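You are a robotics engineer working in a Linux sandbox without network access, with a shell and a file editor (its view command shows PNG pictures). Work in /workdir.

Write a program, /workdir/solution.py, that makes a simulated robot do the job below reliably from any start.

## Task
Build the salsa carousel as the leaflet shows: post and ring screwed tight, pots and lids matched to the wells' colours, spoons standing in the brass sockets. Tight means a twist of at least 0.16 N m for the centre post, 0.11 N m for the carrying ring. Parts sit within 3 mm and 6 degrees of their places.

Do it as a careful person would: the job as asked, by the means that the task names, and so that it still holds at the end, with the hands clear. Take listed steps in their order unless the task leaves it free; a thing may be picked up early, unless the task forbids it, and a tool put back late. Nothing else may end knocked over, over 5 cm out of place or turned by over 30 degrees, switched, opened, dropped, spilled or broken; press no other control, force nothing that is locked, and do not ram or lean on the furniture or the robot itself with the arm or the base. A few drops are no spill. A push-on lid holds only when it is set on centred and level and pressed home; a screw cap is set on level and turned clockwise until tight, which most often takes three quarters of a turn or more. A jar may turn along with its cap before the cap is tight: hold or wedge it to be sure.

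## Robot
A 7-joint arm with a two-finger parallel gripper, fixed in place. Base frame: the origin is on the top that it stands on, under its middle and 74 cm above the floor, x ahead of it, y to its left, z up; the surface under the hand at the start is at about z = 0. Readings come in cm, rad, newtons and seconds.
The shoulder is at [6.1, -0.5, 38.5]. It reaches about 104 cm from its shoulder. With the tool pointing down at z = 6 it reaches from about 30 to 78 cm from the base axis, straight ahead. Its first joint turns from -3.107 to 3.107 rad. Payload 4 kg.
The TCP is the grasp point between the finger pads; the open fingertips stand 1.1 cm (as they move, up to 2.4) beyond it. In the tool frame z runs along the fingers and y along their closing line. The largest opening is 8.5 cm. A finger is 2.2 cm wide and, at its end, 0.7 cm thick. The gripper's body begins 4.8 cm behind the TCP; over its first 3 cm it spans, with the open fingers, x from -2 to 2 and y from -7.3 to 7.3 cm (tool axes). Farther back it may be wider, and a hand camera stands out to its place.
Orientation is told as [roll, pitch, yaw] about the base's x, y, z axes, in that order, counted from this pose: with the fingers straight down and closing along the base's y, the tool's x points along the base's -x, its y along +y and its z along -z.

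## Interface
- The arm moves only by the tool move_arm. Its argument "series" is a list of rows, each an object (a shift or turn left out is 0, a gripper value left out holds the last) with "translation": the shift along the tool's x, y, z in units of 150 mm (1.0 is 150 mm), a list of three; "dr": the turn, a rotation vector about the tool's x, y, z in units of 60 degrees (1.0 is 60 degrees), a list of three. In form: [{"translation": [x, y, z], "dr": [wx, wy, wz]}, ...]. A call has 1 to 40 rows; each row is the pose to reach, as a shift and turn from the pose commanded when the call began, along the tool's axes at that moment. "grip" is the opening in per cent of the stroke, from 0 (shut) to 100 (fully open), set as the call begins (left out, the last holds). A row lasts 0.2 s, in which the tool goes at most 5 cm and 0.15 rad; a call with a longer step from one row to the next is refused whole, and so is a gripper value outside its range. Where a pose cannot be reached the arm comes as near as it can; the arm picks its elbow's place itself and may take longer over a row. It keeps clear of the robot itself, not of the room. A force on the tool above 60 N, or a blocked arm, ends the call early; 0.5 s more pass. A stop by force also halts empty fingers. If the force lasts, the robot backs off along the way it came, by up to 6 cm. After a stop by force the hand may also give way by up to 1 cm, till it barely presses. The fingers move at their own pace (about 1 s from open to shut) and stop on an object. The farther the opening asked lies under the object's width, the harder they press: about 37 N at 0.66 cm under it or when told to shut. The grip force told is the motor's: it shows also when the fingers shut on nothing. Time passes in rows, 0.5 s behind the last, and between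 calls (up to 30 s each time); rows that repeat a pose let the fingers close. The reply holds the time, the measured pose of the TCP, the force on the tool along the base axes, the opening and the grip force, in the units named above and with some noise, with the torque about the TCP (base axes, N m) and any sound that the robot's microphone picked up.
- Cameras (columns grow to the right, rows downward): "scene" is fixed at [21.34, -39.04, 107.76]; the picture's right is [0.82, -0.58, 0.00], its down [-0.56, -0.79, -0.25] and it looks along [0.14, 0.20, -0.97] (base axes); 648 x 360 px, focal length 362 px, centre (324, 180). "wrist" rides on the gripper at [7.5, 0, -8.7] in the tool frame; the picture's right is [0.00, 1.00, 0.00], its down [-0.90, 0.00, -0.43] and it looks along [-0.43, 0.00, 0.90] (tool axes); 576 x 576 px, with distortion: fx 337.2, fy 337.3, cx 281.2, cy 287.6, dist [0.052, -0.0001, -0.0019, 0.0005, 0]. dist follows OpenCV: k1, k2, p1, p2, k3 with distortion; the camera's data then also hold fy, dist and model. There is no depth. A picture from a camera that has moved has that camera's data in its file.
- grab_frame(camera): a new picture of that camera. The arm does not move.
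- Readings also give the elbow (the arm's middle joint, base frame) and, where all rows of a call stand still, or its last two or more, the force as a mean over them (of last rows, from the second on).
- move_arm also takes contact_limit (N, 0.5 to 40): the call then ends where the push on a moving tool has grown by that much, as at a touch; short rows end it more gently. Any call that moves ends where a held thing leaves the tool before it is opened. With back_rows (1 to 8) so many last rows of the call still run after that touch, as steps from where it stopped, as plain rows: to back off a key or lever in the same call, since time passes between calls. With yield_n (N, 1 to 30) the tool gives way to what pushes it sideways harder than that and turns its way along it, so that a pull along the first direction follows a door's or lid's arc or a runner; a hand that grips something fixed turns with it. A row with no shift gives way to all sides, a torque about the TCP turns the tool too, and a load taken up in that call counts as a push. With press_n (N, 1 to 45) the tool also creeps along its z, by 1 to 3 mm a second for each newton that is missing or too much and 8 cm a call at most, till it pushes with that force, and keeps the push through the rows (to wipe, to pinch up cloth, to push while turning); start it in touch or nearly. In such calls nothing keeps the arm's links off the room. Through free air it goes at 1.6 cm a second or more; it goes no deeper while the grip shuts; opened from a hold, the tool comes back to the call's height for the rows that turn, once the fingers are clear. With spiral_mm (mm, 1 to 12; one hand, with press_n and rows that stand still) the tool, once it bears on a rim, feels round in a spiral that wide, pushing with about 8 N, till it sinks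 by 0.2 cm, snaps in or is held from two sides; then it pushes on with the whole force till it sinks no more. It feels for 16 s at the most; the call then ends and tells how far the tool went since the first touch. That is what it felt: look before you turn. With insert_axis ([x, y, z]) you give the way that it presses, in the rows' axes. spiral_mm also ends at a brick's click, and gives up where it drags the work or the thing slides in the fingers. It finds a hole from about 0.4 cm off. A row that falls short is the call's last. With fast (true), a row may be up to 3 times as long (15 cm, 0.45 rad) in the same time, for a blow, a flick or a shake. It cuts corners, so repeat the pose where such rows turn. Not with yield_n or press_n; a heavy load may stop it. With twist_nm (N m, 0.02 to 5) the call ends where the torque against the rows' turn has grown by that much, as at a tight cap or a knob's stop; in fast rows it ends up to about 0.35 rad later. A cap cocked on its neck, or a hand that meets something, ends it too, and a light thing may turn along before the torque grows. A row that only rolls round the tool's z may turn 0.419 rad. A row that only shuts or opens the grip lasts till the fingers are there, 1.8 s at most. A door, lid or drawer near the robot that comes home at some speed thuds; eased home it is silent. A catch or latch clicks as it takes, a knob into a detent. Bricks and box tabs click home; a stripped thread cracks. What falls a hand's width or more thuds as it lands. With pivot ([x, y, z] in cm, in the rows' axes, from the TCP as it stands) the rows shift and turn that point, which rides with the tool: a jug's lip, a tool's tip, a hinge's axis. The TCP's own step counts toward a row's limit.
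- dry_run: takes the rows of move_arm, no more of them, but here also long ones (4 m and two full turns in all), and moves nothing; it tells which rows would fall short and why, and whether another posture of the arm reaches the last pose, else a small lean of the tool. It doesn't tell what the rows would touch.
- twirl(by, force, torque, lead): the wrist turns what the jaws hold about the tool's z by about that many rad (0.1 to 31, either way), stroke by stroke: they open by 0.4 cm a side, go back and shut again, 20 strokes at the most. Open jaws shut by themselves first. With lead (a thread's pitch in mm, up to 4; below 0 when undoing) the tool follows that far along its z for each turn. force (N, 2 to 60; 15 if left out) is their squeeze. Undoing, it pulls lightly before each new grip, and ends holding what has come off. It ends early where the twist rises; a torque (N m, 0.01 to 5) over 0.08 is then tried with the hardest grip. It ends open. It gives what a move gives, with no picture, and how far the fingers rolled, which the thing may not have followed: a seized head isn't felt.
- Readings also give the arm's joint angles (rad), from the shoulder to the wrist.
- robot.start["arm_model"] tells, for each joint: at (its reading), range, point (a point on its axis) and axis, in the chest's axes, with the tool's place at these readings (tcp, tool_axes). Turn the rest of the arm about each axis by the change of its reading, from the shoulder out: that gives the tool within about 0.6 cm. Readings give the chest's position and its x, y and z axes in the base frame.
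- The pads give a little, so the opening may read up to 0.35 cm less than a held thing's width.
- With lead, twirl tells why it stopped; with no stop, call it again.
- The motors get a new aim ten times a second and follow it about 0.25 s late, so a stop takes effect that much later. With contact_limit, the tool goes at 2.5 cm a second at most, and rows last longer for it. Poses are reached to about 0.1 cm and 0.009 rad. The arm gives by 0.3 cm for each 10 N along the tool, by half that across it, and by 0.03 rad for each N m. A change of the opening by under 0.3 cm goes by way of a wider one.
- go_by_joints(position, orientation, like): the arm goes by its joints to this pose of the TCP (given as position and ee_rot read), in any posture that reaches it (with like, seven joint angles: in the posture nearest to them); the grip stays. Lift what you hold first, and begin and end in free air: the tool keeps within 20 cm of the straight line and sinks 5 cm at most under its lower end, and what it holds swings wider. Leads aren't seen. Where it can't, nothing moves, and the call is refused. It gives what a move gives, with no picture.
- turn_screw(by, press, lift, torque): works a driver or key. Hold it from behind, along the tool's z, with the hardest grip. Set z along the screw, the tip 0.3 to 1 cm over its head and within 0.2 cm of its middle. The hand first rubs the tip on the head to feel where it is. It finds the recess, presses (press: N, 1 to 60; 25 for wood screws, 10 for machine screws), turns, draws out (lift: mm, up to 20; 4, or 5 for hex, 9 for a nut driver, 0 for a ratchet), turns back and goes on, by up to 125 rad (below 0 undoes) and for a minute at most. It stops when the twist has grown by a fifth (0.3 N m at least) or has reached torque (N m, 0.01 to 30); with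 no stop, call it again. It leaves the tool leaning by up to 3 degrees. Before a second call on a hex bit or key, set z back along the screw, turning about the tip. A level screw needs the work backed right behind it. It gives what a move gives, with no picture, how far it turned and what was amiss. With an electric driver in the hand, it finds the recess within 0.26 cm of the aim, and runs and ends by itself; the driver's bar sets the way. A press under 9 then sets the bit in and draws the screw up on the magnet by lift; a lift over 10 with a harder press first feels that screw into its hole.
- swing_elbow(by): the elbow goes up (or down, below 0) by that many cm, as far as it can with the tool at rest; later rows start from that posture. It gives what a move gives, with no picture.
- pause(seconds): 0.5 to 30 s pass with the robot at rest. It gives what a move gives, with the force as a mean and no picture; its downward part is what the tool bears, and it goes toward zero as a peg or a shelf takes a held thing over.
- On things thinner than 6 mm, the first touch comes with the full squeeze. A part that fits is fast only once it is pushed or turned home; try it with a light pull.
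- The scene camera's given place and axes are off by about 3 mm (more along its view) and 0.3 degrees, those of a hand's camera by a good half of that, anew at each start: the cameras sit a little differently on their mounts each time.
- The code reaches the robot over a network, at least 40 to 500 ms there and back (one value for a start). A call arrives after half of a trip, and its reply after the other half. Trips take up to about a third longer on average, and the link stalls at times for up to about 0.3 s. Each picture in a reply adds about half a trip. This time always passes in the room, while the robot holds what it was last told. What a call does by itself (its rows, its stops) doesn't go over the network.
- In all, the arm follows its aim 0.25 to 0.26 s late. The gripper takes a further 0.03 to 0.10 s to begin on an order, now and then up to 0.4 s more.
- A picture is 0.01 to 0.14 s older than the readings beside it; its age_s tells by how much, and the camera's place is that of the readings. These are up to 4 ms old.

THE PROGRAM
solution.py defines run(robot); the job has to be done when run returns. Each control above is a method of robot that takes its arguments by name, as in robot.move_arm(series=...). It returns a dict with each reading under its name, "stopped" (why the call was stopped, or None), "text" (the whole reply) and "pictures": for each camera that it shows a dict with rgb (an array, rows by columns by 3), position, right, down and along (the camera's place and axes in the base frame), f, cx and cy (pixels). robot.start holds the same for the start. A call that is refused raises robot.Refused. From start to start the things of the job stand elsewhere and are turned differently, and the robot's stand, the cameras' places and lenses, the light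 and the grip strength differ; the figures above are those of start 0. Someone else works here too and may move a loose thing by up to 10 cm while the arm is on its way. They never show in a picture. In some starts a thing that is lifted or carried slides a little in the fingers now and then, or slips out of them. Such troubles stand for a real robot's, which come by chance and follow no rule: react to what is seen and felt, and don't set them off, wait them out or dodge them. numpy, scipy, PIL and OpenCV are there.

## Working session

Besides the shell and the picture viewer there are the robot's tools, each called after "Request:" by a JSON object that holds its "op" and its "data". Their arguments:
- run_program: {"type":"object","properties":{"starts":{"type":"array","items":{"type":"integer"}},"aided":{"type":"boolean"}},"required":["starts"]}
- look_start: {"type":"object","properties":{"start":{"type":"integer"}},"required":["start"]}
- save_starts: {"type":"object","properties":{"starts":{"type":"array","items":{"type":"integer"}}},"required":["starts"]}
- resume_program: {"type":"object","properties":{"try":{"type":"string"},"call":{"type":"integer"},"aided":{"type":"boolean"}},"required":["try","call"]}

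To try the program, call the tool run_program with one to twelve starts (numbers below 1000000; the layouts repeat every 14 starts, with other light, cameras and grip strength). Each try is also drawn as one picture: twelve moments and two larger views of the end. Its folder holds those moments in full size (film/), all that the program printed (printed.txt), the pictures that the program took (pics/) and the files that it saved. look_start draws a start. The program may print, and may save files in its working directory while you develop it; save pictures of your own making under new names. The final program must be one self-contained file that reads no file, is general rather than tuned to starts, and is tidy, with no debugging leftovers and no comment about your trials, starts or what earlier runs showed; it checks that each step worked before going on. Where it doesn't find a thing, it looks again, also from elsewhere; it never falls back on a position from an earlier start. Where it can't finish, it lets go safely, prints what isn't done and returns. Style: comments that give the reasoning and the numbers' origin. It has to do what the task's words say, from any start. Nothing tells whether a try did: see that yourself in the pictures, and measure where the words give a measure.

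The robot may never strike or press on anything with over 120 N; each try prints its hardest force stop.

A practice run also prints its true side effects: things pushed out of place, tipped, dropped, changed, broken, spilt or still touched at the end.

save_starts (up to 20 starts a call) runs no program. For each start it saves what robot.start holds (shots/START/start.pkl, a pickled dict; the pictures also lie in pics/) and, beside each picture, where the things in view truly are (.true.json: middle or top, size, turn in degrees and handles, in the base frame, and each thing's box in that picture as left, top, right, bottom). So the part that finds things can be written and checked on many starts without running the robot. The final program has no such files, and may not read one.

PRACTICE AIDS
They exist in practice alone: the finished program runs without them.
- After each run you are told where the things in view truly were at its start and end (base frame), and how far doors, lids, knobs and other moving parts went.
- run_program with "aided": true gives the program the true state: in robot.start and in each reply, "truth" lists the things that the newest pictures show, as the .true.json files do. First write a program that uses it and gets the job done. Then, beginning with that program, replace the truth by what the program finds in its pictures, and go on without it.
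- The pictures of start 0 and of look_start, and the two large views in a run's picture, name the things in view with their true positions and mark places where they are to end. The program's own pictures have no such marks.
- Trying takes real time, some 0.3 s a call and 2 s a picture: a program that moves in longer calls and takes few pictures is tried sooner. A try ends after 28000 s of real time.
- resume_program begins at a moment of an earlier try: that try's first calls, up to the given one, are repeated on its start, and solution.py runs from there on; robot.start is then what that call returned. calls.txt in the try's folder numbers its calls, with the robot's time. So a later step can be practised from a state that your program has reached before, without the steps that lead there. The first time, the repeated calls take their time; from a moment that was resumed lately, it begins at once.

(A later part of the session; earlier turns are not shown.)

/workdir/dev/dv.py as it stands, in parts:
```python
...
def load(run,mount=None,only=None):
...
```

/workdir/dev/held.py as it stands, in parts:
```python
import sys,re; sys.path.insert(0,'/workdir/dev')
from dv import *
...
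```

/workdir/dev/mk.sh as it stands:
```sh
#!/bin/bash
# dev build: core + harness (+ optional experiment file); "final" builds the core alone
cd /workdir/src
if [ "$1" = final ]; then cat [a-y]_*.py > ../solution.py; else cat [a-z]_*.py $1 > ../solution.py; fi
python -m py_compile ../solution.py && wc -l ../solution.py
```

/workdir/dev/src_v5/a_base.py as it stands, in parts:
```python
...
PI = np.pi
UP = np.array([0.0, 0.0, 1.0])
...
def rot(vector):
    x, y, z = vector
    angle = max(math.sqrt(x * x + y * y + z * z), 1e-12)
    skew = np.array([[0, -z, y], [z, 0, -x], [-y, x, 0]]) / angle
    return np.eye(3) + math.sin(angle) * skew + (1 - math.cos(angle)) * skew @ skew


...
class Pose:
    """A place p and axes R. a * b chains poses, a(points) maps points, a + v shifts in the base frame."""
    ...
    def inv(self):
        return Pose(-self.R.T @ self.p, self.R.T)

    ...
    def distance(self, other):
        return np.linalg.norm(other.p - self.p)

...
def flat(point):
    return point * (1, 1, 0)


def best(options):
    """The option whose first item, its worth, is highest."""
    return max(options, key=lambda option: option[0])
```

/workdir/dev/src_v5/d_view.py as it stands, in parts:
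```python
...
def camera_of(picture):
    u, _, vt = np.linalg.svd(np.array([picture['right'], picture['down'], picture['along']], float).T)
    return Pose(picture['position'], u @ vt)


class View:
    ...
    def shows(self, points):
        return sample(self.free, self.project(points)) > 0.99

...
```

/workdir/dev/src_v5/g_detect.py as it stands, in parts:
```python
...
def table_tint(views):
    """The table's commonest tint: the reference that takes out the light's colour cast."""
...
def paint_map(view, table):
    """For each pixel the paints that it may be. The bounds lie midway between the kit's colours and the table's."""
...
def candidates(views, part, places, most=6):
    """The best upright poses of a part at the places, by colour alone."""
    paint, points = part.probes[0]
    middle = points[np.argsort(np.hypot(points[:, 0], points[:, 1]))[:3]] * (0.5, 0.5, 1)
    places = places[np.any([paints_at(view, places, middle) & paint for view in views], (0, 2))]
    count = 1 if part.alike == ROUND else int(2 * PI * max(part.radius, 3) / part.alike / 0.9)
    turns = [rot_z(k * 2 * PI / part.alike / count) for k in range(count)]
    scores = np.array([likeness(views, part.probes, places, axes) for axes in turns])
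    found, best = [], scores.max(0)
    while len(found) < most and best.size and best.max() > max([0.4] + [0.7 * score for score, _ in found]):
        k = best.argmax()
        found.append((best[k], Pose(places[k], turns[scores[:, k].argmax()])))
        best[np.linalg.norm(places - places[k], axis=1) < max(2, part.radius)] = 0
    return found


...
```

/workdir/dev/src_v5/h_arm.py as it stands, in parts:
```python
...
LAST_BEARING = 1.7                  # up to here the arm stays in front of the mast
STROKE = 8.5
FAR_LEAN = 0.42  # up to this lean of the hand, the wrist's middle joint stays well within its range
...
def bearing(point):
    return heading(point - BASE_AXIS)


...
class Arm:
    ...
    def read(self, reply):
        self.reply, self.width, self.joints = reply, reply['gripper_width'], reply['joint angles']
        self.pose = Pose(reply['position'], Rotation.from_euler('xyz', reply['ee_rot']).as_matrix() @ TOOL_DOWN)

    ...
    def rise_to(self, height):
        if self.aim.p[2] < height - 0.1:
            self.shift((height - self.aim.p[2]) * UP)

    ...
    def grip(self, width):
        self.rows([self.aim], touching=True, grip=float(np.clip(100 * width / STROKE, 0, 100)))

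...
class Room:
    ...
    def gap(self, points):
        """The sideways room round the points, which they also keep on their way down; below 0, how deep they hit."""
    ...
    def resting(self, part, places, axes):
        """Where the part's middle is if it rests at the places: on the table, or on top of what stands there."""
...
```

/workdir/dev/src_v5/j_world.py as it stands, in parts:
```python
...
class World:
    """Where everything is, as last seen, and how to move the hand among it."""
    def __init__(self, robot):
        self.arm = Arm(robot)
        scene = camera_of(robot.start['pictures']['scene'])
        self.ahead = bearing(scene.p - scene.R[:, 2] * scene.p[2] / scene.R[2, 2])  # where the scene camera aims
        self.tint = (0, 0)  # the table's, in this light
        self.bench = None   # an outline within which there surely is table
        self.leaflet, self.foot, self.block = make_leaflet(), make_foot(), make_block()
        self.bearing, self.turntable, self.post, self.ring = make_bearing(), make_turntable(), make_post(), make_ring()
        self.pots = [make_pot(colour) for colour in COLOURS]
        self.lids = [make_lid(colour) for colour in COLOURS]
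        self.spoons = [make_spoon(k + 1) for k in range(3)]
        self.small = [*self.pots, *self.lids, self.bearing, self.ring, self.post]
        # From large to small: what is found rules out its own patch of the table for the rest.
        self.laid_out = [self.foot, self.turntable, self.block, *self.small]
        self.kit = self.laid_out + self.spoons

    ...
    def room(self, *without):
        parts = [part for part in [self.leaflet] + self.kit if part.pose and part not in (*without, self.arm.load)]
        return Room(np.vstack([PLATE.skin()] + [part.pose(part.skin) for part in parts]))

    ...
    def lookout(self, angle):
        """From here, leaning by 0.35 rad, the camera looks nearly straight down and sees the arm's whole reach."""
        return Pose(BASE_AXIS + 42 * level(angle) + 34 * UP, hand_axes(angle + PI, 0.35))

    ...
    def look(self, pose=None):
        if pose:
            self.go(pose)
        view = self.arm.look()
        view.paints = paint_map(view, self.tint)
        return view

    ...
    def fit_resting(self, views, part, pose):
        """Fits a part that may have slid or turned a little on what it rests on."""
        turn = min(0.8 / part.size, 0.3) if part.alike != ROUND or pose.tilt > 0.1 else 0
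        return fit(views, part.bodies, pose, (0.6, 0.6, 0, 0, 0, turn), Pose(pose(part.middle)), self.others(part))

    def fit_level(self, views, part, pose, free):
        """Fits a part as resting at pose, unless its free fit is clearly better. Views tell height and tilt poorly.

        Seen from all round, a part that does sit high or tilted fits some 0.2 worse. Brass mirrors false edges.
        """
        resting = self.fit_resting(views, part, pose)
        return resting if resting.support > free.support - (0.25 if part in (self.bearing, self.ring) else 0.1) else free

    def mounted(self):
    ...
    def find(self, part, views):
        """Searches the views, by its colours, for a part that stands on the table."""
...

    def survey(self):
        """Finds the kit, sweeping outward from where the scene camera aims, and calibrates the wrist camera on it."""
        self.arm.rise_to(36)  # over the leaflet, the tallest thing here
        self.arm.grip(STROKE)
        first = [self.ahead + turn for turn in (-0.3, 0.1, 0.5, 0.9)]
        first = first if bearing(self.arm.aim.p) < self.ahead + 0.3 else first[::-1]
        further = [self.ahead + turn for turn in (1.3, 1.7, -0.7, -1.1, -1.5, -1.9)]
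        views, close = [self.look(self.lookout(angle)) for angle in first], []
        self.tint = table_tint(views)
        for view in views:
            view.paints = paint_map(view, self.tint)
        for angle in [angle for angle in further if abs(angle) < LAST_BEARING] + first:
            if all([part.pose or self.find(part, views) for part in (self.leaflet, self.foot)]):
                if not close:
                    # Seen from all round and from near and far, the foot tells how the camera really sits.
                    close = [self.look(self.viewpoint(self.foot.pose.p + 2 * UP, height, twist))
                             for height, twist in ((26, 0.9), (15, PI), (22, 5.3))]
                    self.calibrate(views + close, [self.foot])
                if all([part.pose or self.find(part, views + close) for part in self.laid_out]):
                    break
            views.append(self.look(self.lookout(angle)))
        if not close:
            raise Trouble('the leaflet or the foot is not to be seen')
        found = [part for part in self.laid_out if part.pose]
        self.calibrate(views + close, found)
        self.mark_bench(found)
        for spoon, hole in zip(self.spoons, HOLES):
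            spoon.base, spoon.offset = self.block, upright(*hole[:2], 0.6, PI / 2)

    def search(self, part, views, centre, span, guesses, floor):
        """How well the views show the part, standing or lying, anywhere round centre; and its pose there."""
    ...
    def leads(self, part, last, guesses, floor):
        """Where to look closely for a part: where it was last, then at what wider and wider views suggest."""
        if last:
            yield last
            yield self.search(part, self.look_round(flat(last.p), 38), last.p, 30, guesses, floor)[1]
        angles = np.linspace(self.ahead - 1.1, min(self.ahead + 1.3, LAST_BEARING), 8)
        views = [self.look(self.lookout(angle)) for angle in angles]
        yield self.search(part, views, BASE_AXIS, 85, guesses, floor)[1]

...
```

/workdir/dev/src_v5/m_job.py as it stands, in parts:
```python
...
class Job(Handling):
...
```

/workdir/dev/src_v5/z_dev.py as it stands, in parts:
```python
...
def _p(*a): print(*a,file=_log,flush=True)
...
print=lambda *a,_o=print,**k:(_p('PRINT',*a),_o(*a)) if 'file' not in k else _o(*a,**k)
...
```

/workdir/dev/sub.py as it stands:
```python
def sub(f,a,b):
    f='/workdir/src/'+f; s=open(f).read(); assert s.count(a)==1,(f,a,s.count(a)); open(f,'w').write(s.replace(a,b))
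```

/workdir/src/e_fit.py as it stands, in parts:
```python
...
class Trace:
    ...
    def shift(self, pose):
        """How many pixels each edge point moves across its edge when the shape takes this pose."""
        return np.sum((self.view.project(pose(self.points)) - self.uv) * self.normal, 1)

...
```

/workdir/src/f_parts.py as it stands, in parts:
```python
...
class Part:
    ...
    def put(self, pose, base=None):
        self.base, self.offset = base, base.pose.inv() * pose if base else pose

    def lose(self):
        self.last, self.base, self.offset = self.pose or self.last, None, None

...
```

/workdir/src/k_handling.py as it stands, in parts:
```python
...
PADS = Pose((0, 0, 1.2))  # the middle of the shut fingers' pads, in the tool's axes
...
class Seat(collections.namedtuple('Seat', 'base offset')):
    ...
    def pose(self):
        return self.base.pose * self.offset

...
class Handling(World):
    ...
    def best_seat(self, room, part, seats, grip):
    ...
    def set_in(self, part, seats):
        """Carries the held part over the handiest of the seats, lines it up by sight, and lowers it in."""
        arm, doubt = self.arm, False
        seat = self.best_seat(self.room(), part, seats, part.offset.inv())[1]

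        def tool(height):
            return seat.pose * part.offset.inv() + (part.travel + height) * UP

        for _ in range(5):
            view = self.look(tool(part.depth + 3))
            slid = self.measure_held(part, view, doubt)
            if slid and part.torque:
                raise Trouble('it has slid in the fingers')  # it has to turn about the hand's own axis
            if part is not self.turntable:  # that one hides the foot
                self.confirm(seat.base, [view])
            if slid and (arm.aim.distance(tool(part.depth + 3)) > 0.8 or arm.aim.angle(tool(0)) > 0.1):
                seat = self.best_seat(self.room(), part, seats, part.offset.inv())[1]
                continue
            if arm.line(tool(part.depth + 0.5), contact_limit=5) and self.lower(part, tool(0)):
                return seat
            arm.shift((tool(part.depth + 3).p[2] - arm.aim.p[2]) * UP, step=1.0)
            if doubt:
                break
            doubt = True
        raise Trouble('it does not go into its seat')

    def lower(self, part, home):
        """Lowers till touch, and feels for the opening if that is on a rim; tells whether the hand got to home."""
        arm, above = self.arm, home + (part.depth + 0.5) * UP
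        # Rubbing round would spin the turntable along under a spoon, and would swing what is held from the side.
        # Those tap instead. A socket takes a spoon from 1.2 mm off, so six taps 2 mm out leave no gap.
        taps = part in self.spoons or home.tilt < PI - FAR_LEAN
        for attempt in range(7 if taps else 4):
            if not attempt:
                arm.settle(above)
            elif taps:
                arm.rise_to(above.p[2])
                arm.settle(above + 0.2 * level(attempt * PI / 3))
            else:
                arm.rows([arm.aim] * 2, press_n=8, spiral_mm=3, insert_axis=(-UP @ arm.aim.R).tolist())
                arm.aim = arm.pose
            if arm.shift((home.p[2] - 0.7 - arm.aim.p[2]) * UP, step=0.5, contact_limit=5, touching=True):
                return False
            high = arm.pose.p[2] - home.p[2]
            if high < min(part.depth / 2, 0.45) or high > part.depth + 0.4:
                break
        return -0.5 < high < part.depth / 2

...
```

```bash
cd /workdir; ls shots | wc -l; ls shots/100 shots/100/pics; cat > dev/t31.py <<'E'
import json,glob,pickle,numpy as np,os
rows=[]
for d in sorted(glob.glob('shots/*'),key=lambda s:int(s.split('/')[1])):
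    n=int(d.split('/')[1])
    T=[]
    for f in glob.glob(d+'/pics/*.true.json'):
        j=json.load(open(f)); T+= j if isinstance(j,list) else j.get('things',j.get('truth',[]))
    s=pickle.load(open(d+'/start.pkl','rb'))
    b=lambda c:np.arctan2(c[1],c[0]-6); r=lambda c:np.hypot(c[1],c[0]-6)
    cen=lambda t:t.get('centre',t.get('middle'))
    foot=[cen(t) for t in T if t['name']=='carousel foot']; leaf=[cen(t) for t in T if 'leaflet' in t['name']]
    rest=[cen(t) for t in T if 'leaflet' not in t['name'] and cen(t)]
    sc=s['pictures']['scene']
    rows.append((n%14,n,b(foot[0]) if foot else np.nan,r(foot[0]) if foot else np.nan,b(leaf[0]) if leaf else np.nan,r(leaf[0]) if leaf else np.nan,min(map(b,rest)),max(map(b,rest)),b(s['position']),*sc['position']))
rows=np.array(sorted(rows))
np.set_printoptions(precision=2,suppress=True,linewidth=150)
for k in range(14):
    q=rows[rows[:,0]==k]; print(k,len(q),'foot',np.nanmin(q[:,2]).round(2),np.nanmax(q[:,2]).round(2),'r',np.nanmin(q[:,3]).round(),np.nanmax(q[:,3]).round(),'leaf',np.nanmin(q[:,4]).round(2),np.nanmax(q[:,4]).round(2),np.nanmin(q[:,5]).round(),'rest',q[:,6].min().round(2),q[:,7].max().round(2),'rel',np.nanmin(q[:,6]-q[:,2]).round(2),np.nanmax(q[:,7]-q[:,2]).round(2),'hand',q[:,8].min().round(2),q[:,8].max().round(2))
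print(rows[rows[:,11]<80][:,[0,1,2,9,10,11]])
E
python dev/t31.py
```

```text
154
shots/100:
pics
start.pkl

shots/100/pics:
000_scene.json
000_scene.png
000_scene.true.json
000_wrist.json
000_wrist.png
000_wrist.true.json
0 10 foot -0.19 -0.19 r 31.0 31.0 leaf 0.43 0.43 54.0 rest -0.76 0.79 rel -0.56 0.98 hand -1.17 0.28
1 10 foot 0.81 0.81 r 34.0 34.0 leaf 1.13 1.13 62.0 rest 0.26 2.1 rel -0.56 1.28 hand 0.04 1.43
2 11 foot 0.75 0.75 r 35.0 35.0 leaf 1.09 1.09 62.0 rest 0.19 2.1 rel -0.57 1.35 hand -0.38 1.33
3 11 foot 0.81 0.81 r 33.0 33.0 leaf 1.12 1.12 61.0 rest 0.23 1.63 rel -0.58 0.82 hand -0.27 1.21
4 11 foot 0.83 0.83 r 36.0 36.0 leaf 1.19 1.19 61.0 rest 0.34 1.61 rel -0.49 0.78 hand -0.23 1.23
5 12 foot 0.82 0.82 r 34.0 34.0 leaf 1.26 1.26 58.0 rest 0.15 2.1 rel -0.67 1.28 hand 0.34 1.26
6 12 foot 0.76 0.77 r 34.0 34.0 leaf 1.02 1.03 65.0 rest 0.28 1.68 rel -0.49 0.91 hand -0.32 0.96
7 11 foot 0.84 0.84 r 34.0 34.0 leaf 1.06 1.06 63.0 rest 0.28 2.1 rel -0.56 1.26 hand -0.23 1.3
8 11 foot 0.79 0.79 r 33.0 33.0 leaf 1.17 1.17 61.0 rest 0.24 1.69 rel -0.56 0.89 hand -0.21 1.36
9 11 foot 0.81 0.81 r 34.0 34.0 leaf 1.13 1.13 62.0 rest 0.2 1.6 rel -0.61 0.79 hand -0.3 0.89
10 11 foot 0.81 0.81 r 38.0 38.0 leaf 1.15 1.15 61.0 rest 0.21 1.68 rel -0.61 0.87 hand -0.26 1.12
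11 11 foot 0.83 0.83 r 34.0 34.0 leaf 1.18 1.18 60.0 rest 0.29 1.63 rel -0.54 0.8 hand -0.29 1.33
12 11 foot 0.84 0.84 r 35.0 35.0 leaf 1.15 1.15 61.0 rest 0.15 1.58 rel -0.69 0.74 hand -0.03 1.26
13 11 foot 0.91 0.91 r 35.0 35.0 leaf 1.25 1.25 60.0 rest 0.27 2.1 rel -0.63 1.19 hand -0.26 1.44
[[  0.   224.    -0.19  22.    50.    72.3 ]
 [  8.   176.     0.79   5.    50.    56.3 ]
 [  9.     9.     0.81  22.    50.    56.3 ]
 [  9.   149.     0.81 -56.09  -1.33  49.19]]
```

```bash
cd /workdir; ls runs | tail -14; cat dev/sl.sh dev/sub.py; grep -h OFFAIM runs/032_*/log.txt | head -40; cat dev/dv.py
```

```text
031_start82
031_start83
032_start57
032_start62
032_start84
032_start85
032_start86
032_start87
032_start88
032_start89
032_start91
032_start93
032_start95
032_start96
#!/bin/bash
# sl.sh run from to : short log
sed -n $2,$3p /workdir/runs/$1/log.txt | sed -E 's/ j \[[^]]*\]//; s/STOP row.*/STOP/; s/\{.contact_limit.: /CL/; s/ T \S+//; s/ t [0-9.]+//; s/move_ //' | cut -c1-${4:-170}
def sub(f,a,b):
    f='/workdir/src/'+f; s=open(f).read(); assert s.count(a)==1,(f,a,s.count(a)); open(f,'w').write(s.replace(a,b))
OFFAIM spoon 1 [0.01,0.19,0.0] True calls 3
OFFAIM spoon 2 [-0.23,0.15,0.0] False calls 25
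OFFAIM spoon 3 [0.02,0.24,0.0] True calls 2
OFFAIM spoon 1 [0.05,-0.15,0.0] True calls 3
OFFAIM spoon 2 [0.09,-0.25,0.0] True calls 7
OFFAIM spoon 3 [-0.25,-0.14,0.0] False calls 26
OFFAIM spoon 1 [0.19,-0.17,0.0] True calls 8
OFFAIM spoon 2 [0.15,0.05,0.0] True calls 2
OFFAIM spoon 3 [0.17,0.02,0.0] True calls 2
OFFAIM spoon 1 [0.22,-0.1,0.0] True calls 15
OFFAIM spoon 2 [0.16,-0.25,0.0] True calls 9
OFFAIM spoon 3 [-0.13,-0.21,0.0] True calls 7
OFFAIM spoon 1 [0.07,0.24,0.0] True calls 19
OFFAIM spoon 2 [-0.18,0.01,0.0] True calls 2
OFFAIM spoon 3 [0.21,-0.07,0.0] False calls 23
OFFAIM spoon 1 [0.06,-0.27,0.0] False calls 24
OFFAIM spoon 2 [-0.21,0.08,0.0] True calls 2
OFFAIM spoon 3 [-0.1,-0.17,0.0] True calls 2
OFFAIM spoon 1 [0.01,-0.23,0.0] True calls 3
OFFAIM spoon 2 [0.05,-0.21,0.0] False calls 25
OFFAIM spoon 3 [-0.09,0.27,0.0] True calls 22
OFFAIM spoon 1 [-0.06,0.18,0.0] True calls 3
OFFAIM spoon 2 [-0.19,-0.06,0.0] True calls 3
OFFAIM spoon 3 [-0.16,-0.21,0.0] True calls 7
OFFAIM spoon 1 [-0.14,0.23,0.0] True calls 21
OFFAIM spoon 2 [0.17,-0.24,0.0] True calls 10
OFFAIM spoon 3 [-0.22,0.15,0.0] True calls 27
OFFAIM spoon 1 [-0.14,0.23,0.0] True calls 21
OFFAIM spoon 2 [0.17,-0.24,0.0] True calls 11
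OFFAIM spoon 3 [-0.22,0.15,0.0] False calls 25
OFFAIM spoon 1 [0.08,-0.27,0.0] True calls 3
import sys,pickle,glob,os
def load_src(*names):
    code=''.join(open(f).read() for f in sorted(glob.glob('/workdir/src/[a-y]_*.py')) if not names or os.path.basename(f)[0] in names)
    g={}; exec(compile(code,'src','exec'),g); return g
globals().update(load_src())
from geo import tile
def tool_of(o): return Pose(o['position'],Rotation.from_euler('xyz',o['ee_rot']).as_matrix()@TOOL_DOWN)
def load(run,mount=None,only=None):
    mount=np.zeros(6) if mount is None else mount; V={}
    for n,p,o in pickle.load(open(f'/workdir/runs/{run}/views.pkl','rb')):
        if only and not only(n): continue
        if p['rgb'].ndim<3: p['rgb']=cv2.imdecode(p['rgb'],1)
        if p['rgb'].shape[0]!=576: continue
        if 'position' not in o:
            cam=Pose(p['position'],np.array([p['right'],p['down'],p['along']]).T); t=cam*Pose((7.5,0,-8.7),np.array([[0,1,0],[-0.9026,0,-0.4305],[-0.4305,0,0.9026]]).T).inv()
            o=dict(o,position=t.p,ee_rot=Rotation.from_matrix(t.R@TOOL_DOWN).as_euler('xyz'),gripper_width=8.5)
        v=View(p,tool_of(o),o['gripper_width'],o.get('mount',mount)); v.truth=o.get('truth'); v.o=o; v.name=n; V[n]=v
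    return V
def draw(v,pts=(),s=1,box=None,mask=False):
    im=np.uint8(v.soft[:,:,::-1].clip(0,255)).copy()
    if mask: im[v.free<0.5]=im[v.free<0.5]//2+np.uint8([90,0,0])
    x0,y0,x1,y1=box or (0,0,576,576)
    im=cv2.resize(im[y0:y1,x0:x1],None,fx=s,fy=s,interpolation=cv2.INTER_CUBIC)
    for uv,c in pts:
        for u in uv: cv2.circle(im,(int((u[0]-x0+0.5)*s*16-8),int((u[1]-y0+0.5)*s*16-8)),14,c,-1,cv2.LINE_AA,4)
    im=np.ascontiguousarray(im[::-1,::-1]); cv2.putText(im,getattr(v,'name',''),(4,14),0,0.5,(0,255,255),1); return im
```

```bash
cd /workdir; python - <<'E'
import re,glob
for f in sorted(glob.glob('runs/032_*/log.txt')):
    L=open(f).read().split('\n'); cur=None; out=[]
    for l in L:
        if l.startswith('SET_IN'): 
            cur=l if 'spoon' in l else None; out=[]
        elif cur and (l.startswith('LET_GO') or l.startswith('PRINT')):
            print(f[9:16],cur[7:],' '.join(out),l[:6]); cur=None
        elif cur and 'STOP' in l:
            m=re.search(r'\} \[[^,]*,[^,]*,([^\]]*)\].*F \[[^,]*,[^,]*,([^\]]*)\]',l); out.append(m.group(1)+'/'+m.group(2))
        elif cur and 'look' in l: out.append('L')
E
```

```text
start57 spoon 1 L 15.05/3.3 LET_GO
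start57 spoon 2 L 17.41/3.8 17.42/3.7 17.44/1.4 17.32/4.2 17.33/3.2 17.31/3.0 17.36/1.8 L 17.29/0.1 17.33/3.0 17.27/4.3 17.3/3.6 17.22/3.6 17.15/4.2 17.25/1.6 PRINT 
start57 spoon 2 L 17.25/1.7 17.24/0.8 17.22/0.9 17.23/1.3 17.21/2.2 17.23/2.2 17.2/3.1 L 17.17/1.7 17.18/2.8 17.18/3.3 17.15/3.0 17.17/2.9 17.17/2.5 17.11/2.7 10.54/-0.1 LET_GO
start57 spoon 2 L 10.78/1.3 LET_GO
start57 spoon 2 L 15.01/4.4 LET_GO
start57 spoon 3 L 15.14/3.3 LET_GO
start62 spoon 1 L 15.11/1.8 LET_GO
start62 spoon 2 L 17.47/4.3 15.09/3.5 LET_GO
start62 spoon 3 L 17.48/1.1 17.47/1.7 17.47/2.1 17.49/2.1 17.47/2.1 17.47/2.7 17.46/2.9 L 15.07/3.0 LET_GO
start84 spoon 1 L 17.43/2.3 17.44/1.9 15.05/3.0 LET_GO
start84 spoon 2 L 15.07/1.2 LET_GO
start84 spoon 3 L 15.09/3.5 LET_GO
start86 spoon 1 L 17.55/1.8 17.54/1.5 17.54/2.5 15.14/2.9 LET_GO
start86 spoon 2 L 17.4/0.0 17.43/1.0 15.05/4.9 LET_GO
start86 spoon 3 L 17.53/1.7 15.13/2.0 LET_GO
start87 spoon 1 L 17.47/1.4 17.45/2.5 17.4/2.2 17.39/3.5 14.99/3.2 LET_GO
start87 spoon 2 L 15.07/3.2 LET_GO
start87 spoon 3 L 17.43/3.7 17.42/3.0 17.43/2.1 17.29/3.3 17.33/4.1 17.29/4.8 17.36/3.6 L 17.34/3.5 17.32/4.4 17.32/0.4 14.87/4.0 LET_GO
start88 spoon 1 L 17.52/1.3 17.52/1.5 17.52/1.5 17.5/1.9 17.52/2.9 17.52/2.7 17.52/2.7 L 15.09/2.2 LET_GO
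start88 spoon 2 L 15.03/4.4 LET_GO
start88 spoon 3 L 15.1/3.1 LET_GO
start89 spoon 1 L 15.12/1.9 LET_GO
start89 spoon 2 L 17.61/1.9 16.16/-0.1 17.65/1.3 17.63/2.6 17.57/3.6 17.57/4.0 17.46/3.8 L 15.22/1.6 LET_GO
start89 spoon 3 L 17.57/0.4 17.57/1.3 17.59/1.6 17.58/2.3 17.58/0.8 15.17/1.4 LET_GO
start91 spoon 1 L 15.01/2.1 LET_GO
start91 spoon 2 L 15.05/4.1 LET_GO
start91 spoon 3 L 17.7/3.3 15.33/1.9 LET_GO
start93 spoon 1 L 17.48/0.2 17.44/2.1 17.47/2.3 17.45/2.5 17.46/2.6 15.02/2.4 LET_GO
start93 spoon 2 L 17.44/2.8 17.5/3.1 15.05/2.9 LET_GO
start93 spoon 3 L 17.51/1.6 17.51/1.4 17.49/2.1 17.48/2.2 17.47/2.6 17.48/1.6 15.07/3.8 LET_GO
start95 spoon 1 L 17.53/1.9 17.53/2.1 17.51/2.4 17.5/2.9 17.48/2.9 15.08/4.0 LET_GO
start95 spoon 2 L 17.48/1.8 17.48/2.0 15.08/2.2 LET_GO
start95 spoon 3 L 17.36/3.4 17.34/3.3 17.38/3.6 17.37/4.2 17.35/3.9 17.34/2.7 17.32/2.9 L 17.26/1.9 17.26/3.4 17.26/3.1 17.24/3.4 17.28/4.2 17.2/4.0 PRINT 
start95 spoon 3 L L 10.7/0.8 LET_GO
start95 spoon 3 L 7.18/0.6 LET_GO
start95 spoon 3 L 17.47/3.9 15.09/3.5 LET_GO
start96 spoon 1 L L L L L PRINT 
start96 spoon 1 L 14.73/1.9 LET_GO
start96 spoon 1 L 13.44/3.2 13.39/3.3 13.36/2.0 13.36/3.8 13.33/3.1 13.34/2.8 13.31/3.0 L L L L LET_GO
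```

```bash
cd /workdir; cp -r src dev/src_v6; python - <<'E'
import sys; sys.path.insert(0,'/workdir/dev')
from sub import sub
sub('j_world.py','''        scene = camera_of(robot.start['pictures']['scene'])
        self.ahead = bearing(scene.p - scene.R[:, 2] * scene.p[2] / scene.R[2, 2])  # where the scene camera aims
''','''        self.ahead = 0.0    # the bearing round which the kit is laid out
''')
sub('j_world.py','''    def survey(self):
        """Finds the kit, sweeping outward from where the scene camera aims, and calibrates the wrist camera on it."""
        self.arm.rise_to(36)  # over the leaflet, the tallest thing here
        self.arm.grip(STROKE)
        first = [self.ahead + turn for turn in (-0.3, 0.1, 0.5, 0.9)]
        first = first if bearing(self.arm.aim.p) < self.ahead + 0.3 else first[::-1]
        further = [self.ahead + turn for turn in (1.3, 1.7, -0.7, -1.1, -1.5, -1.9)]
        views, close = [self.look(self.lookout(angle)) for angle in first], []
        self.tint = table_tint(views)
        for view in views:
            view.paints = paint_map(view, self.tint)
        for angle''','''    def sweep(self, angles):
        """Views of the table at these bearings, by which its tint is judged anew."""
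        views = [self.look(self.lookout(angle)) for angle in angles]
        self.tint = table_tint(views)
        for view in views:
            view.paints = paint_map(view, self.tint)
        return views

    def foot_bearing(self):
        """Looks ever farther to both sides of the hand till the foot shows. The kit is laid out round it."""
        start = bearing(self.arm.aim.p)
        for angle in sorted(np.arange(-1.6, LAST_BEARING, 0.4), key=lambda angle: abs(angle - start)):
            if self.find(self.foot, self.sweep([angle])):
                self.foot.lose()  # one view places it only roughly
                return bearing(self.foot.last.p)
        return start

    def survey(self):
        """Finds the kit, sweeping outward from the foot, and calibrates the wrist camera on it."""
        self.arm.rise_to(36)  # over the leaflet, the tallest thing here
        self.arm.grip(STROKE)
        self.ahead = np.clip(self.foot_bearing(), 0.5 - LAST_BEARING, LAST_BEARING - 0.7)
        first = [self.ahead + turn for turn in (-0.5, -0.1, 0.3, 0.7)]
        first = first if bearing(self.arm.aim.p) < self.ahead + 0.1 else first[::-1]
        further = [self.ahead + turn for turn in (1.1, 1.5, -0.9, -1.3, -1.7, -2.1)]
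        views, close = self.sweep(first), []
        for angle''')
sub('j_world.py','np.linspace(self.ahead - 1.1, min(self.ahead + 1.3, LAST_BEARING), 8)','np.linspace(self.ahead - 1.3, min(self.ahead + 1.1, LAST_BEARING), 8)')
sub('j_world.py','''        resting = self.fit_resting(views, part, pose)
        return resting if resting.support > free.support - (0.25 if part in (self.bearing, self.ring) else 0.1) else free
''','''        resting, margin = self.fit_resting(views, part, pose), 0.25 if part in (self.bearing, self.ring) else 0.1
        return resting if resting.support > free.support - margin else free
''')
sub('k_handling.py','''        seat = self.best_seat(self.room(), part, seats, part.offset.inv())[1]

        def tool(height):
            return seat.pose * part.offset.inv() + (part.travel + height) * UP

        for _ in range(5):
            view = self.look(tool(part.depth + 3))
''','''        seat = self.best_seat(self.room(), part, seats, part.offset.inv())[1]
        hover = part.depth + (5 if part in self.spoons else 3)  # a spoon's tip then shows clear of its socket

        def tool(height):
            return seat.pose * part.offset.inv() + (part.travel + height) * UP

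        for _ in range(5):
            view = self.look(tool(hover))
''')
sub('k_handling.py','arm.aim.distance(tool(part.depth + 3)) > 0.8','arm.aim.distance(tool(hover)) > 0.8')
sub('k_handling.py','''            arm.shift((tool(part.depth + 3).p[2] - arm.aim.p[2]) * UP, step=1.0)
''','''            early = arm.pose.p[2] - tool(part.depth).p[2]
            if part in self.spoons and 0.3 < early < 2:  # it has slid down, which one view can't tell from a swing
                part.put(part.pose + -early * UP, arm)
            arm.shift((tool(hover).p[2] - arm.aim.p[2]) * UP, step=1.0)
''')
sub('k_handling.py','''        # Those tap instead. A socket takes a spoon from 1.2 mm off, so six taps 2 mm out leave no gap.
        taps = part in self.spoons or home.tilt < PI - FAR_LEAN
''','''        # Those tap instead, slowly. A socket takes a spoon from 1.2 mm off, so six taps 2 mm out leave no gap.
        taps = part in self.spoons or home.tilt < PI - FAR_LEAN
        step, slack = (0.25, 1.0) if taps else (0.5, 0.5)
''')
sub('k_handling.py','''            if arm.shift((home.p[2] - 0.7 - arm.aim.p[2]) * UP, step=0.5, contact_limit=5, touching=True):''','''            if arm.shift((home.p[2] - slack - 0.2 - arm.aim.p[2]) * UP, step=step, contact_limit=5, touching=True):''')
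sub('k_handling.py','return -0.5 < high < part.depth / 2','return -slack < high < part.depth / 2')
sub('g_detect.py','''    found, best = [], scores.max(0)
    while len(found) < most and best.size and best.max() > max([0.4] + [0.7 * score for score, _ in found]):
        k = best.argmax()
        found.append((best[k], Pose(places[k], turns[scores[:, k].argmax()])))
        best[np.linalg.norm(places - places[k], axis=1) < max(2, part.radius)] = 0
''','''    found, left = [], scores.max(0)
    while len(found) < most and left.size and left.max() > max([0.4] + [0.7 * score for score, _ in found]):
        k = left.argmax()
        found.append((left[k], Pose(places[k], turns[scores[:, k].argmax()])))
        left[np.linalg.norm(places - places[k], axis=1) < max(2, part.radius)] = 0
''')
E
cat > dev/t32.py <<'E'
import sys; sys.path.insert(0,'/workdir/dev')
from dv import *
class R:
    pass
def world():
    w=World.__new__(World)
    Arm_=globals()['Arm']
    g=World.__init__.__globals__; g['Arm']=lambda r:None
    w.__init__(None); g['Arm']=Arm_; return w
for run in sorted(glob.glob('/workdir/runs/'+sys.argv[1]+'*')):
    run=os.path.basename(run)
    try: V=load(run,only=lambda n:'survey' in n)
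    except Exception as e: print(run,e); continue
    T=[t for v in V.values() for t in v.truth or [] if t['name']=='carousel foot']
    c=np.array(T[0]['centre']) if T else np.array([30,25,0.])
    out=[]
    for v in V.values():
        if abs(v.tool.p[2]-34)>0.5: continue
        w=world(); v.paints=paint_map(v,table_tint([v]))
        ok=w.find(w.foot,[v])
        out.append('%.1f:%s'%(bearing(v.tool.p)-bearing(c),'%.1f'%np.linalg.norm(flat(w.foot.pose.p-c)) if ok else '-'))
    print(run,' '.join(out),flush=True)
E
export OMP_NUM_THREADS=1; (python dev/t32.py 032_ > /tmp/a.txt &  python dev/t32.py 029_ > /tmp/b.txt; wait); cat /tmp/a.txt /tmp/b.txt
```

```text
032_start57 -0.5:- -0.1:0.2 0.3:0.2 0.7:-
032_start62 0.7:- 0.3:0.1 -0.1:0.1 -0.5:-
032_start84 -0.5:- -0.1:0.5 0.3:0.4 0.7:-
032_start85 -2.3:- -2.7:- -3.1:- -3.5:- -1.9:- -1.5:- -2.3:- -2.7:- -3.1:- -3.5:-
032_start86 -0.5:- -0.1:0.3 0.3:0.3 0.7:-
032_start87 0.6:- 0.2:0.3 -0.2:0.4 -0.6:-
032_start88 0.7:- 0.3:0.2 -0.1:0.3 -0.5:-
032_start89 0.6:- 0.2:0.3 -0.2:0.3 -0.6:-
032_start91 0.7:- 0.3:0.2 -0.1:0.1 -0.5:-
032_start93 -0.3:0.2 0.1:0.2 0.5:0.1 0.9:-
032_start95 -0.2:0.2 0.2:0.1 0.6:- 1.0:-
032_start96 [Errno 2] No such file or directory: '/workdir/runs/032_start96/views.pkl'
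029_start116 -0.5:2.0 -0.1:0.4 0.3:0.4 0.7:-
029_start130 -0.6:- -0.2:0.1 0.2:0.2 0.6:-
029_start135 0.5:0.1 0.1:0.1 -0.3:0.1 -0.7:-
029_start139 0.5:- 0.1:0.4 -0.3:0.3 -0.7:-
029_start143 -0.5:- -0.1:0.2 0.3:0.2 0.7:-
029_start160 -0.5:0.1 -0.1:0.1 0.3:0.1 0.7:-
029_start162 -0.5:- -0.1:0.4 0.3:0.4 0.7:-
029_start195 -0.5:- -0.1:0.4 0.3:0.3 0.7:-
029_start198 -0.2:0.3 0.2:0.2 0.6:- 1.0:-
029_start229 -0.3:0.1 0.1:0.1 0.5:- 0.9:-
029_start61 -0.5:- -0.1:0.1 0.3:0.1 0.7:-
029_start62 [Errno 2] No such file or directory: '/workdir/runs/029_start62/views.pkl'
```

```bash
cd /workdir; for r in 032_start96 032_start57 029_start62; do echo == $r; ls -la runs/$r | head -12; tail -n 4 runs/$r/log.txt | cut -c1-200; cat runs/$r/printed.txt | tail; tail -n 2 runs/$r/calls.txt | cut -c1-200; done; for d in runs/0[12][0-9]_* runs/03*; do [ -f $d/log.txt ] && [ ! -f $d/views.pkl ] && echo noviews $d; [ ! -f $d/calls.txt ] && echo nocalls $d; done
```

```text
== 032_start96
total 248
drwxr-xr-x   4 agent agent   4096 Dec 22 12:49 .
drwxr-xr-x 121 agent agent   4096 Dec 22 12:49 ..
drwxr-xr-x   2 agent agent  36864 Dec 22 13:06 .link
-rw-r--r--   1 agent agent  80822 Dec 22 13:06 log.txt
drwxr-xr-x   2 agent agent  12288 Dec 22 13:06 pics
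-rw-r--r--   1 agent agent     79 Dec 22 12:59 printed.txt
-rw-r--r--   1 agent agent 102045 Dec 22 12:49 solution.py
  c 602 move_ 1  [48.15,27.12,2.68] [0.0,0.8,-0.64] F [0.4,-0.7,0.0] T 0.0 w 2.16 j [-0.8,0.2,1.2,2.2] t 1111.6  
  c 603 move_ 1  [48.13,27.09,2.57] [0.0,0.8,-0.64] F [0.1,0.0,0.6] T 0.01 w 2.16 j [-0.8,0.2,1.2,2.2] t 1112.6  
  c 604 move_ 1 {'grip': 0.0} [48.13,27.17,2.6] [-0.01,0.8,-0.65] F [0.2,0.0,-0.2] T -0.04 w 1.01 j [-0.8,0.2,1.3,2.1] t 1113.9  
LIFT spoon 1
spoon 1: it does not go into its seat
spoon 1: the spoon 1 is not where it was
== 032_start57
total 40296
drwxr-xr-x   4 agent agent     4096 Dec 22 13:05 .
drwxr-xr-x 121 agent agent     4096 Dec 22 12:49 ..
drwxr-xr-x   2 agent agent    36864 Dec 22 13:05 .link
-rw-r--r--   1 agent agent    93563 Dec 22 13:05 log.txt
drwxr-xr-x   2 agent agent    12288 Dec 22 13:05 pics
-rw-r--r--   1 agent agent      136 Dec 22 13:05 printed.txt
-rw-r--r--   1 agent agent   102045 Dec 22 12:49 solution.py
-rw-r--r--   1 agent agent 40993415 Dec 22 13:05 views.pkl
  c 674 move_ 1 {'grip': 32.7} [29.71,24.1,26.91] [0.0,0.0,1.82] F [0.2,-0.2,-0.0] T -0.02 w 2.81 j [0.4,-0.1,0.8,-2.0] t 1102.1  
  c 675 move_ 3  [29.69,24.13,32.87] [0.0,0.0,1.82] F [-0.1,0.0,-0.3] T 0.0 w 2.81 j [0.4,-0.1,1.0,-2.0] t 1103.4  
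PRINT The carousel is built.
PRINT calls 675 pics 102 real 994 cpu 143
spoon 2: it does not go into its seat
spoon 2: it slipped out of the fingers
The carousel is built.
calls 675 pics 102 real 994 cpu 143
== 029_start62
total 1644
drwxr-xr-x   2 agent agent    4096 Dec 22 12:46 .
drwxr-xr-x 121 agent agent    4096 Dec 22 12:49 ..
-rw-r--r--   1 agent agent   14533 Jan  1  1970 calls.txt
-rw-r--r--   1 agent agent 1452797 Jan  1  1970 film.png
-rw-r--r--   1 agent agent   96014 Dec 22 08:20 log.txt
-rw-r--r--   1 agent agent     175 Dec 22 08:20 printed.txt
-rw-r--r--   1 agent agent   99645 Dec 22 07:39 solution.py
  c 682 move_ 1 {'grip': 32.2} [30.8,22.85,26.9] [-0.0,0.0,1.76] F [0.1,0.2,-0.1] T 0.03 w 2.78 j [0.1,-0.0,0.8,-2.1] t 1522.8  
  c 683 move_ 3  [30.79,22.82,32.99] [-0.0,0.0,1.77] F [-0.2,1.0,-0.3] T -0.01 w 2.78 j [0.1,-0.0,1.0,-2.1] t 1524.2  
PRINT The carousel is built.
PRINT calls 683 pics 116 real 2437 cpu 363
yellow pot: the fingers met something
spoon 2: it does not go into its seat
spoon 2: it slipped out of the fingers
The carousel is built.
calls 683 pics 116 real 2437 cpu 363
682 1522.8 s move_arm
683 1524.2 s move_arm
noviews runs/017_start2
noviews runs/017_start6
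noviews runs/019_start28
nocalls runs/019_start28
noviews runs/019_start30
nocalls runs/019_start30
noviews runs/019_start32
nocalls runs/019_start32
noviews runs/019_start34
noviews runs/019_start38
nocalls runs/019_start38
noviews runs/019_start39
noviews runs/019_start40
noviews runs/020_start41
noviews runs/020_start44
noviews runs/020_start53
noviews runs/020_start54
noviews runs/021_start56
noviews runs/021_start57
noviews runs/021_start58
noviews runs/021_start60
noviews runs/021_start65
noviews runs/021_start66
noviews runs/021_start67
noviews runs/021_start68
noviews runs/029_start62
nocalls runs/032_start57
noviews runs/032_start96
nocalls runs/032_start96tail: cannot open 'runs/032_start96/calls.txt' for reading: No such file or directory
tail: cannot open 'runs/032_start57/calls.txt' for reading: No such file or directory
```

```bash
cd /workdir; df -h /workdir /tmp | cat; du -sh runs shots dev; free -m; python - <<'E'
import sys; sys.path.insert(0,'/workdir/dev')
from sub import sub
sub('j_world.py','''        self.ahead = np.clip(self.foot_bearing(), 0.5 - LAST_BEARING, LAST_BEARING - 0.7)
        first = [self.ahead + turn for turn in (-0.5, -0.1, 0.3, 0.7)]
        first = first if bearing(self.arm.aim.p) < self.ahead + 0.1 else first[::-1]
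        further = [self.ahead + turn for turn in (1.1, 1.5, -0.9, -1.3, -1.7, -2.1)]
''','''        ahead = np.clip(self.foot_bearing(), 0.5 - LAST_BEARING, LAST_BEARING - 0.7)
        first = [ahead + turn for turn in (-0.5, -0.1, 0.3, 0.7)]
        first = first if bearing(self.arm.aim.p) < ahead + 0.1 else first[::-1]
        further = [ahead + turn for turn in (1.1, 1.5, -0.9, -1.3, -1.7, -2.1)]
''')
sub('j_world.py','''        self.ahead = 0.0    # the bearing round which the kit is laid out
''','')
sub('j_world.py','''        angles = np.linspace(self.ahead - 1.3, min(self.ahead + 1.1, LAST_BEARING), 8)
''','''        ahead = bearing(self.leaflet.pose.p)
        angles = np.linspace(ahead - 1.8, min(ahead + 0.7, LAST_BEARING), 8)
''')
E
grep -n "ahead" src/j_world.py; grep -h "find leaflet" runs/032_*/log.txt | cut -c1-100
```

```text
Filesystem      Size  Used Avail Use% Mounted on
/dev/vda        252G  4.6G   77G   6% /
/dev/vda        252G  4.6G   77G   6% /
2.7G	runs
363M	shots
20M	dev
               total        used        free      shared  buff/cache   available
Mem:            3984         352        2628          13        1239        3632
Swap:              0           0           0
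222:        ahead = np.clip(self.foot_bearing(), 0.5 - LAST_BEARING, LAST_BEARING - 0.7)
223:        first = [ahead + turn for turn in (-0.5, -0.1, 0.3, 0.7)]
224:        first = first if bearing(self.arm.aim.p) < ahead + 0.1 else first[::-1]
225:        further = [ahead + turn for turn in (1.1, 1.5, -0.9, -1.3, -1.7, -2.1)]
275:        ahead = bearing(self.leaflet.pose.p)
276:        angles = np.linspace(ahead - 1.8, min(ahead + 0.7, LAST_BEARING), 8)
  find leaflet True   [33.0,46.6,0.0] err [0.5,-9.0,0.2] yaw -0.2 tilt 0.0/0 BIG  
  find leaflet True   [40.0,45.9,0.0] unseen  
  find leaflet True   [49.1,15.8,0.0] err [-6.3,-6.8,0.2] yaw -0.2 tilt 0.0/0 BIG  
  find leaflet False      
  find leaflet False      
  find leaflet False      
  find leaflet False      
  find leaflet False      
  find leaflet False      
  find leaflet True   [35.1,46.6,0.0] err [0.5,-8.9,0.2] yaw -1.0 tilt 0.0/0 BIG  
  find leaflet True   [33.0,45.2,0.0] unseen  
  find leaflet True   [28.8,47.3,0.0] unseen  
  find leaflet True   [23.2,46.6,0.0] unseen  
  find leaflet True   [37.2,45.9,0.0] unseen  
  find leaflet True   [32.3,46.6,0.0] unseen  
  find leaflet True   [28.8,45.9,0.0] unseen  
  find leaflet True   [31.6,46.6,0.0] unseen  
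```

```bash
cd /workdir; python - <<'E'
import sys; sys.path.insert(0,'/workdir/dev')
from sub import sub
sub('j_world.py','np.linspace(ahead - 1.8, min(ahead + 0.7, LAST_BEARING), 8)','np.linspace(ahead - 1.7, min(ahead + 0.8, LAST_BEARING), 8)')
E
cat > dev/exp9.py <<'E'

# the belief about each spoon's first grip is spoilt, as if it had slid or swung
_lift=Job.lift; _done=set(); _rng=np.random.default_rng(int(time.time()*1000)%100000)
def _li(self,part):
    _lift(self,part)
    if part in self.spoons and part not in _done:
        _done.add(part); k=self.spoons.index(part)
        d=[_rng.uniform(0.5,1.2),_rng.uniform(0,0.5),0][k]; a=[0,_rng.uniform(-0.12,0.12),0][k]
        part.put(part.pose+d*UP,self.arm); part.offset=PADS*Pose(R=rot([0,a,0]))*PADS.inv()*part.offset
        _p('SPOILT',part.name,round(d,2),round(a,2))
Job.lift=_li
E
dev/mk.sh /workdir/dev/exp9.py
```

```text
2034 ../solution.py
```

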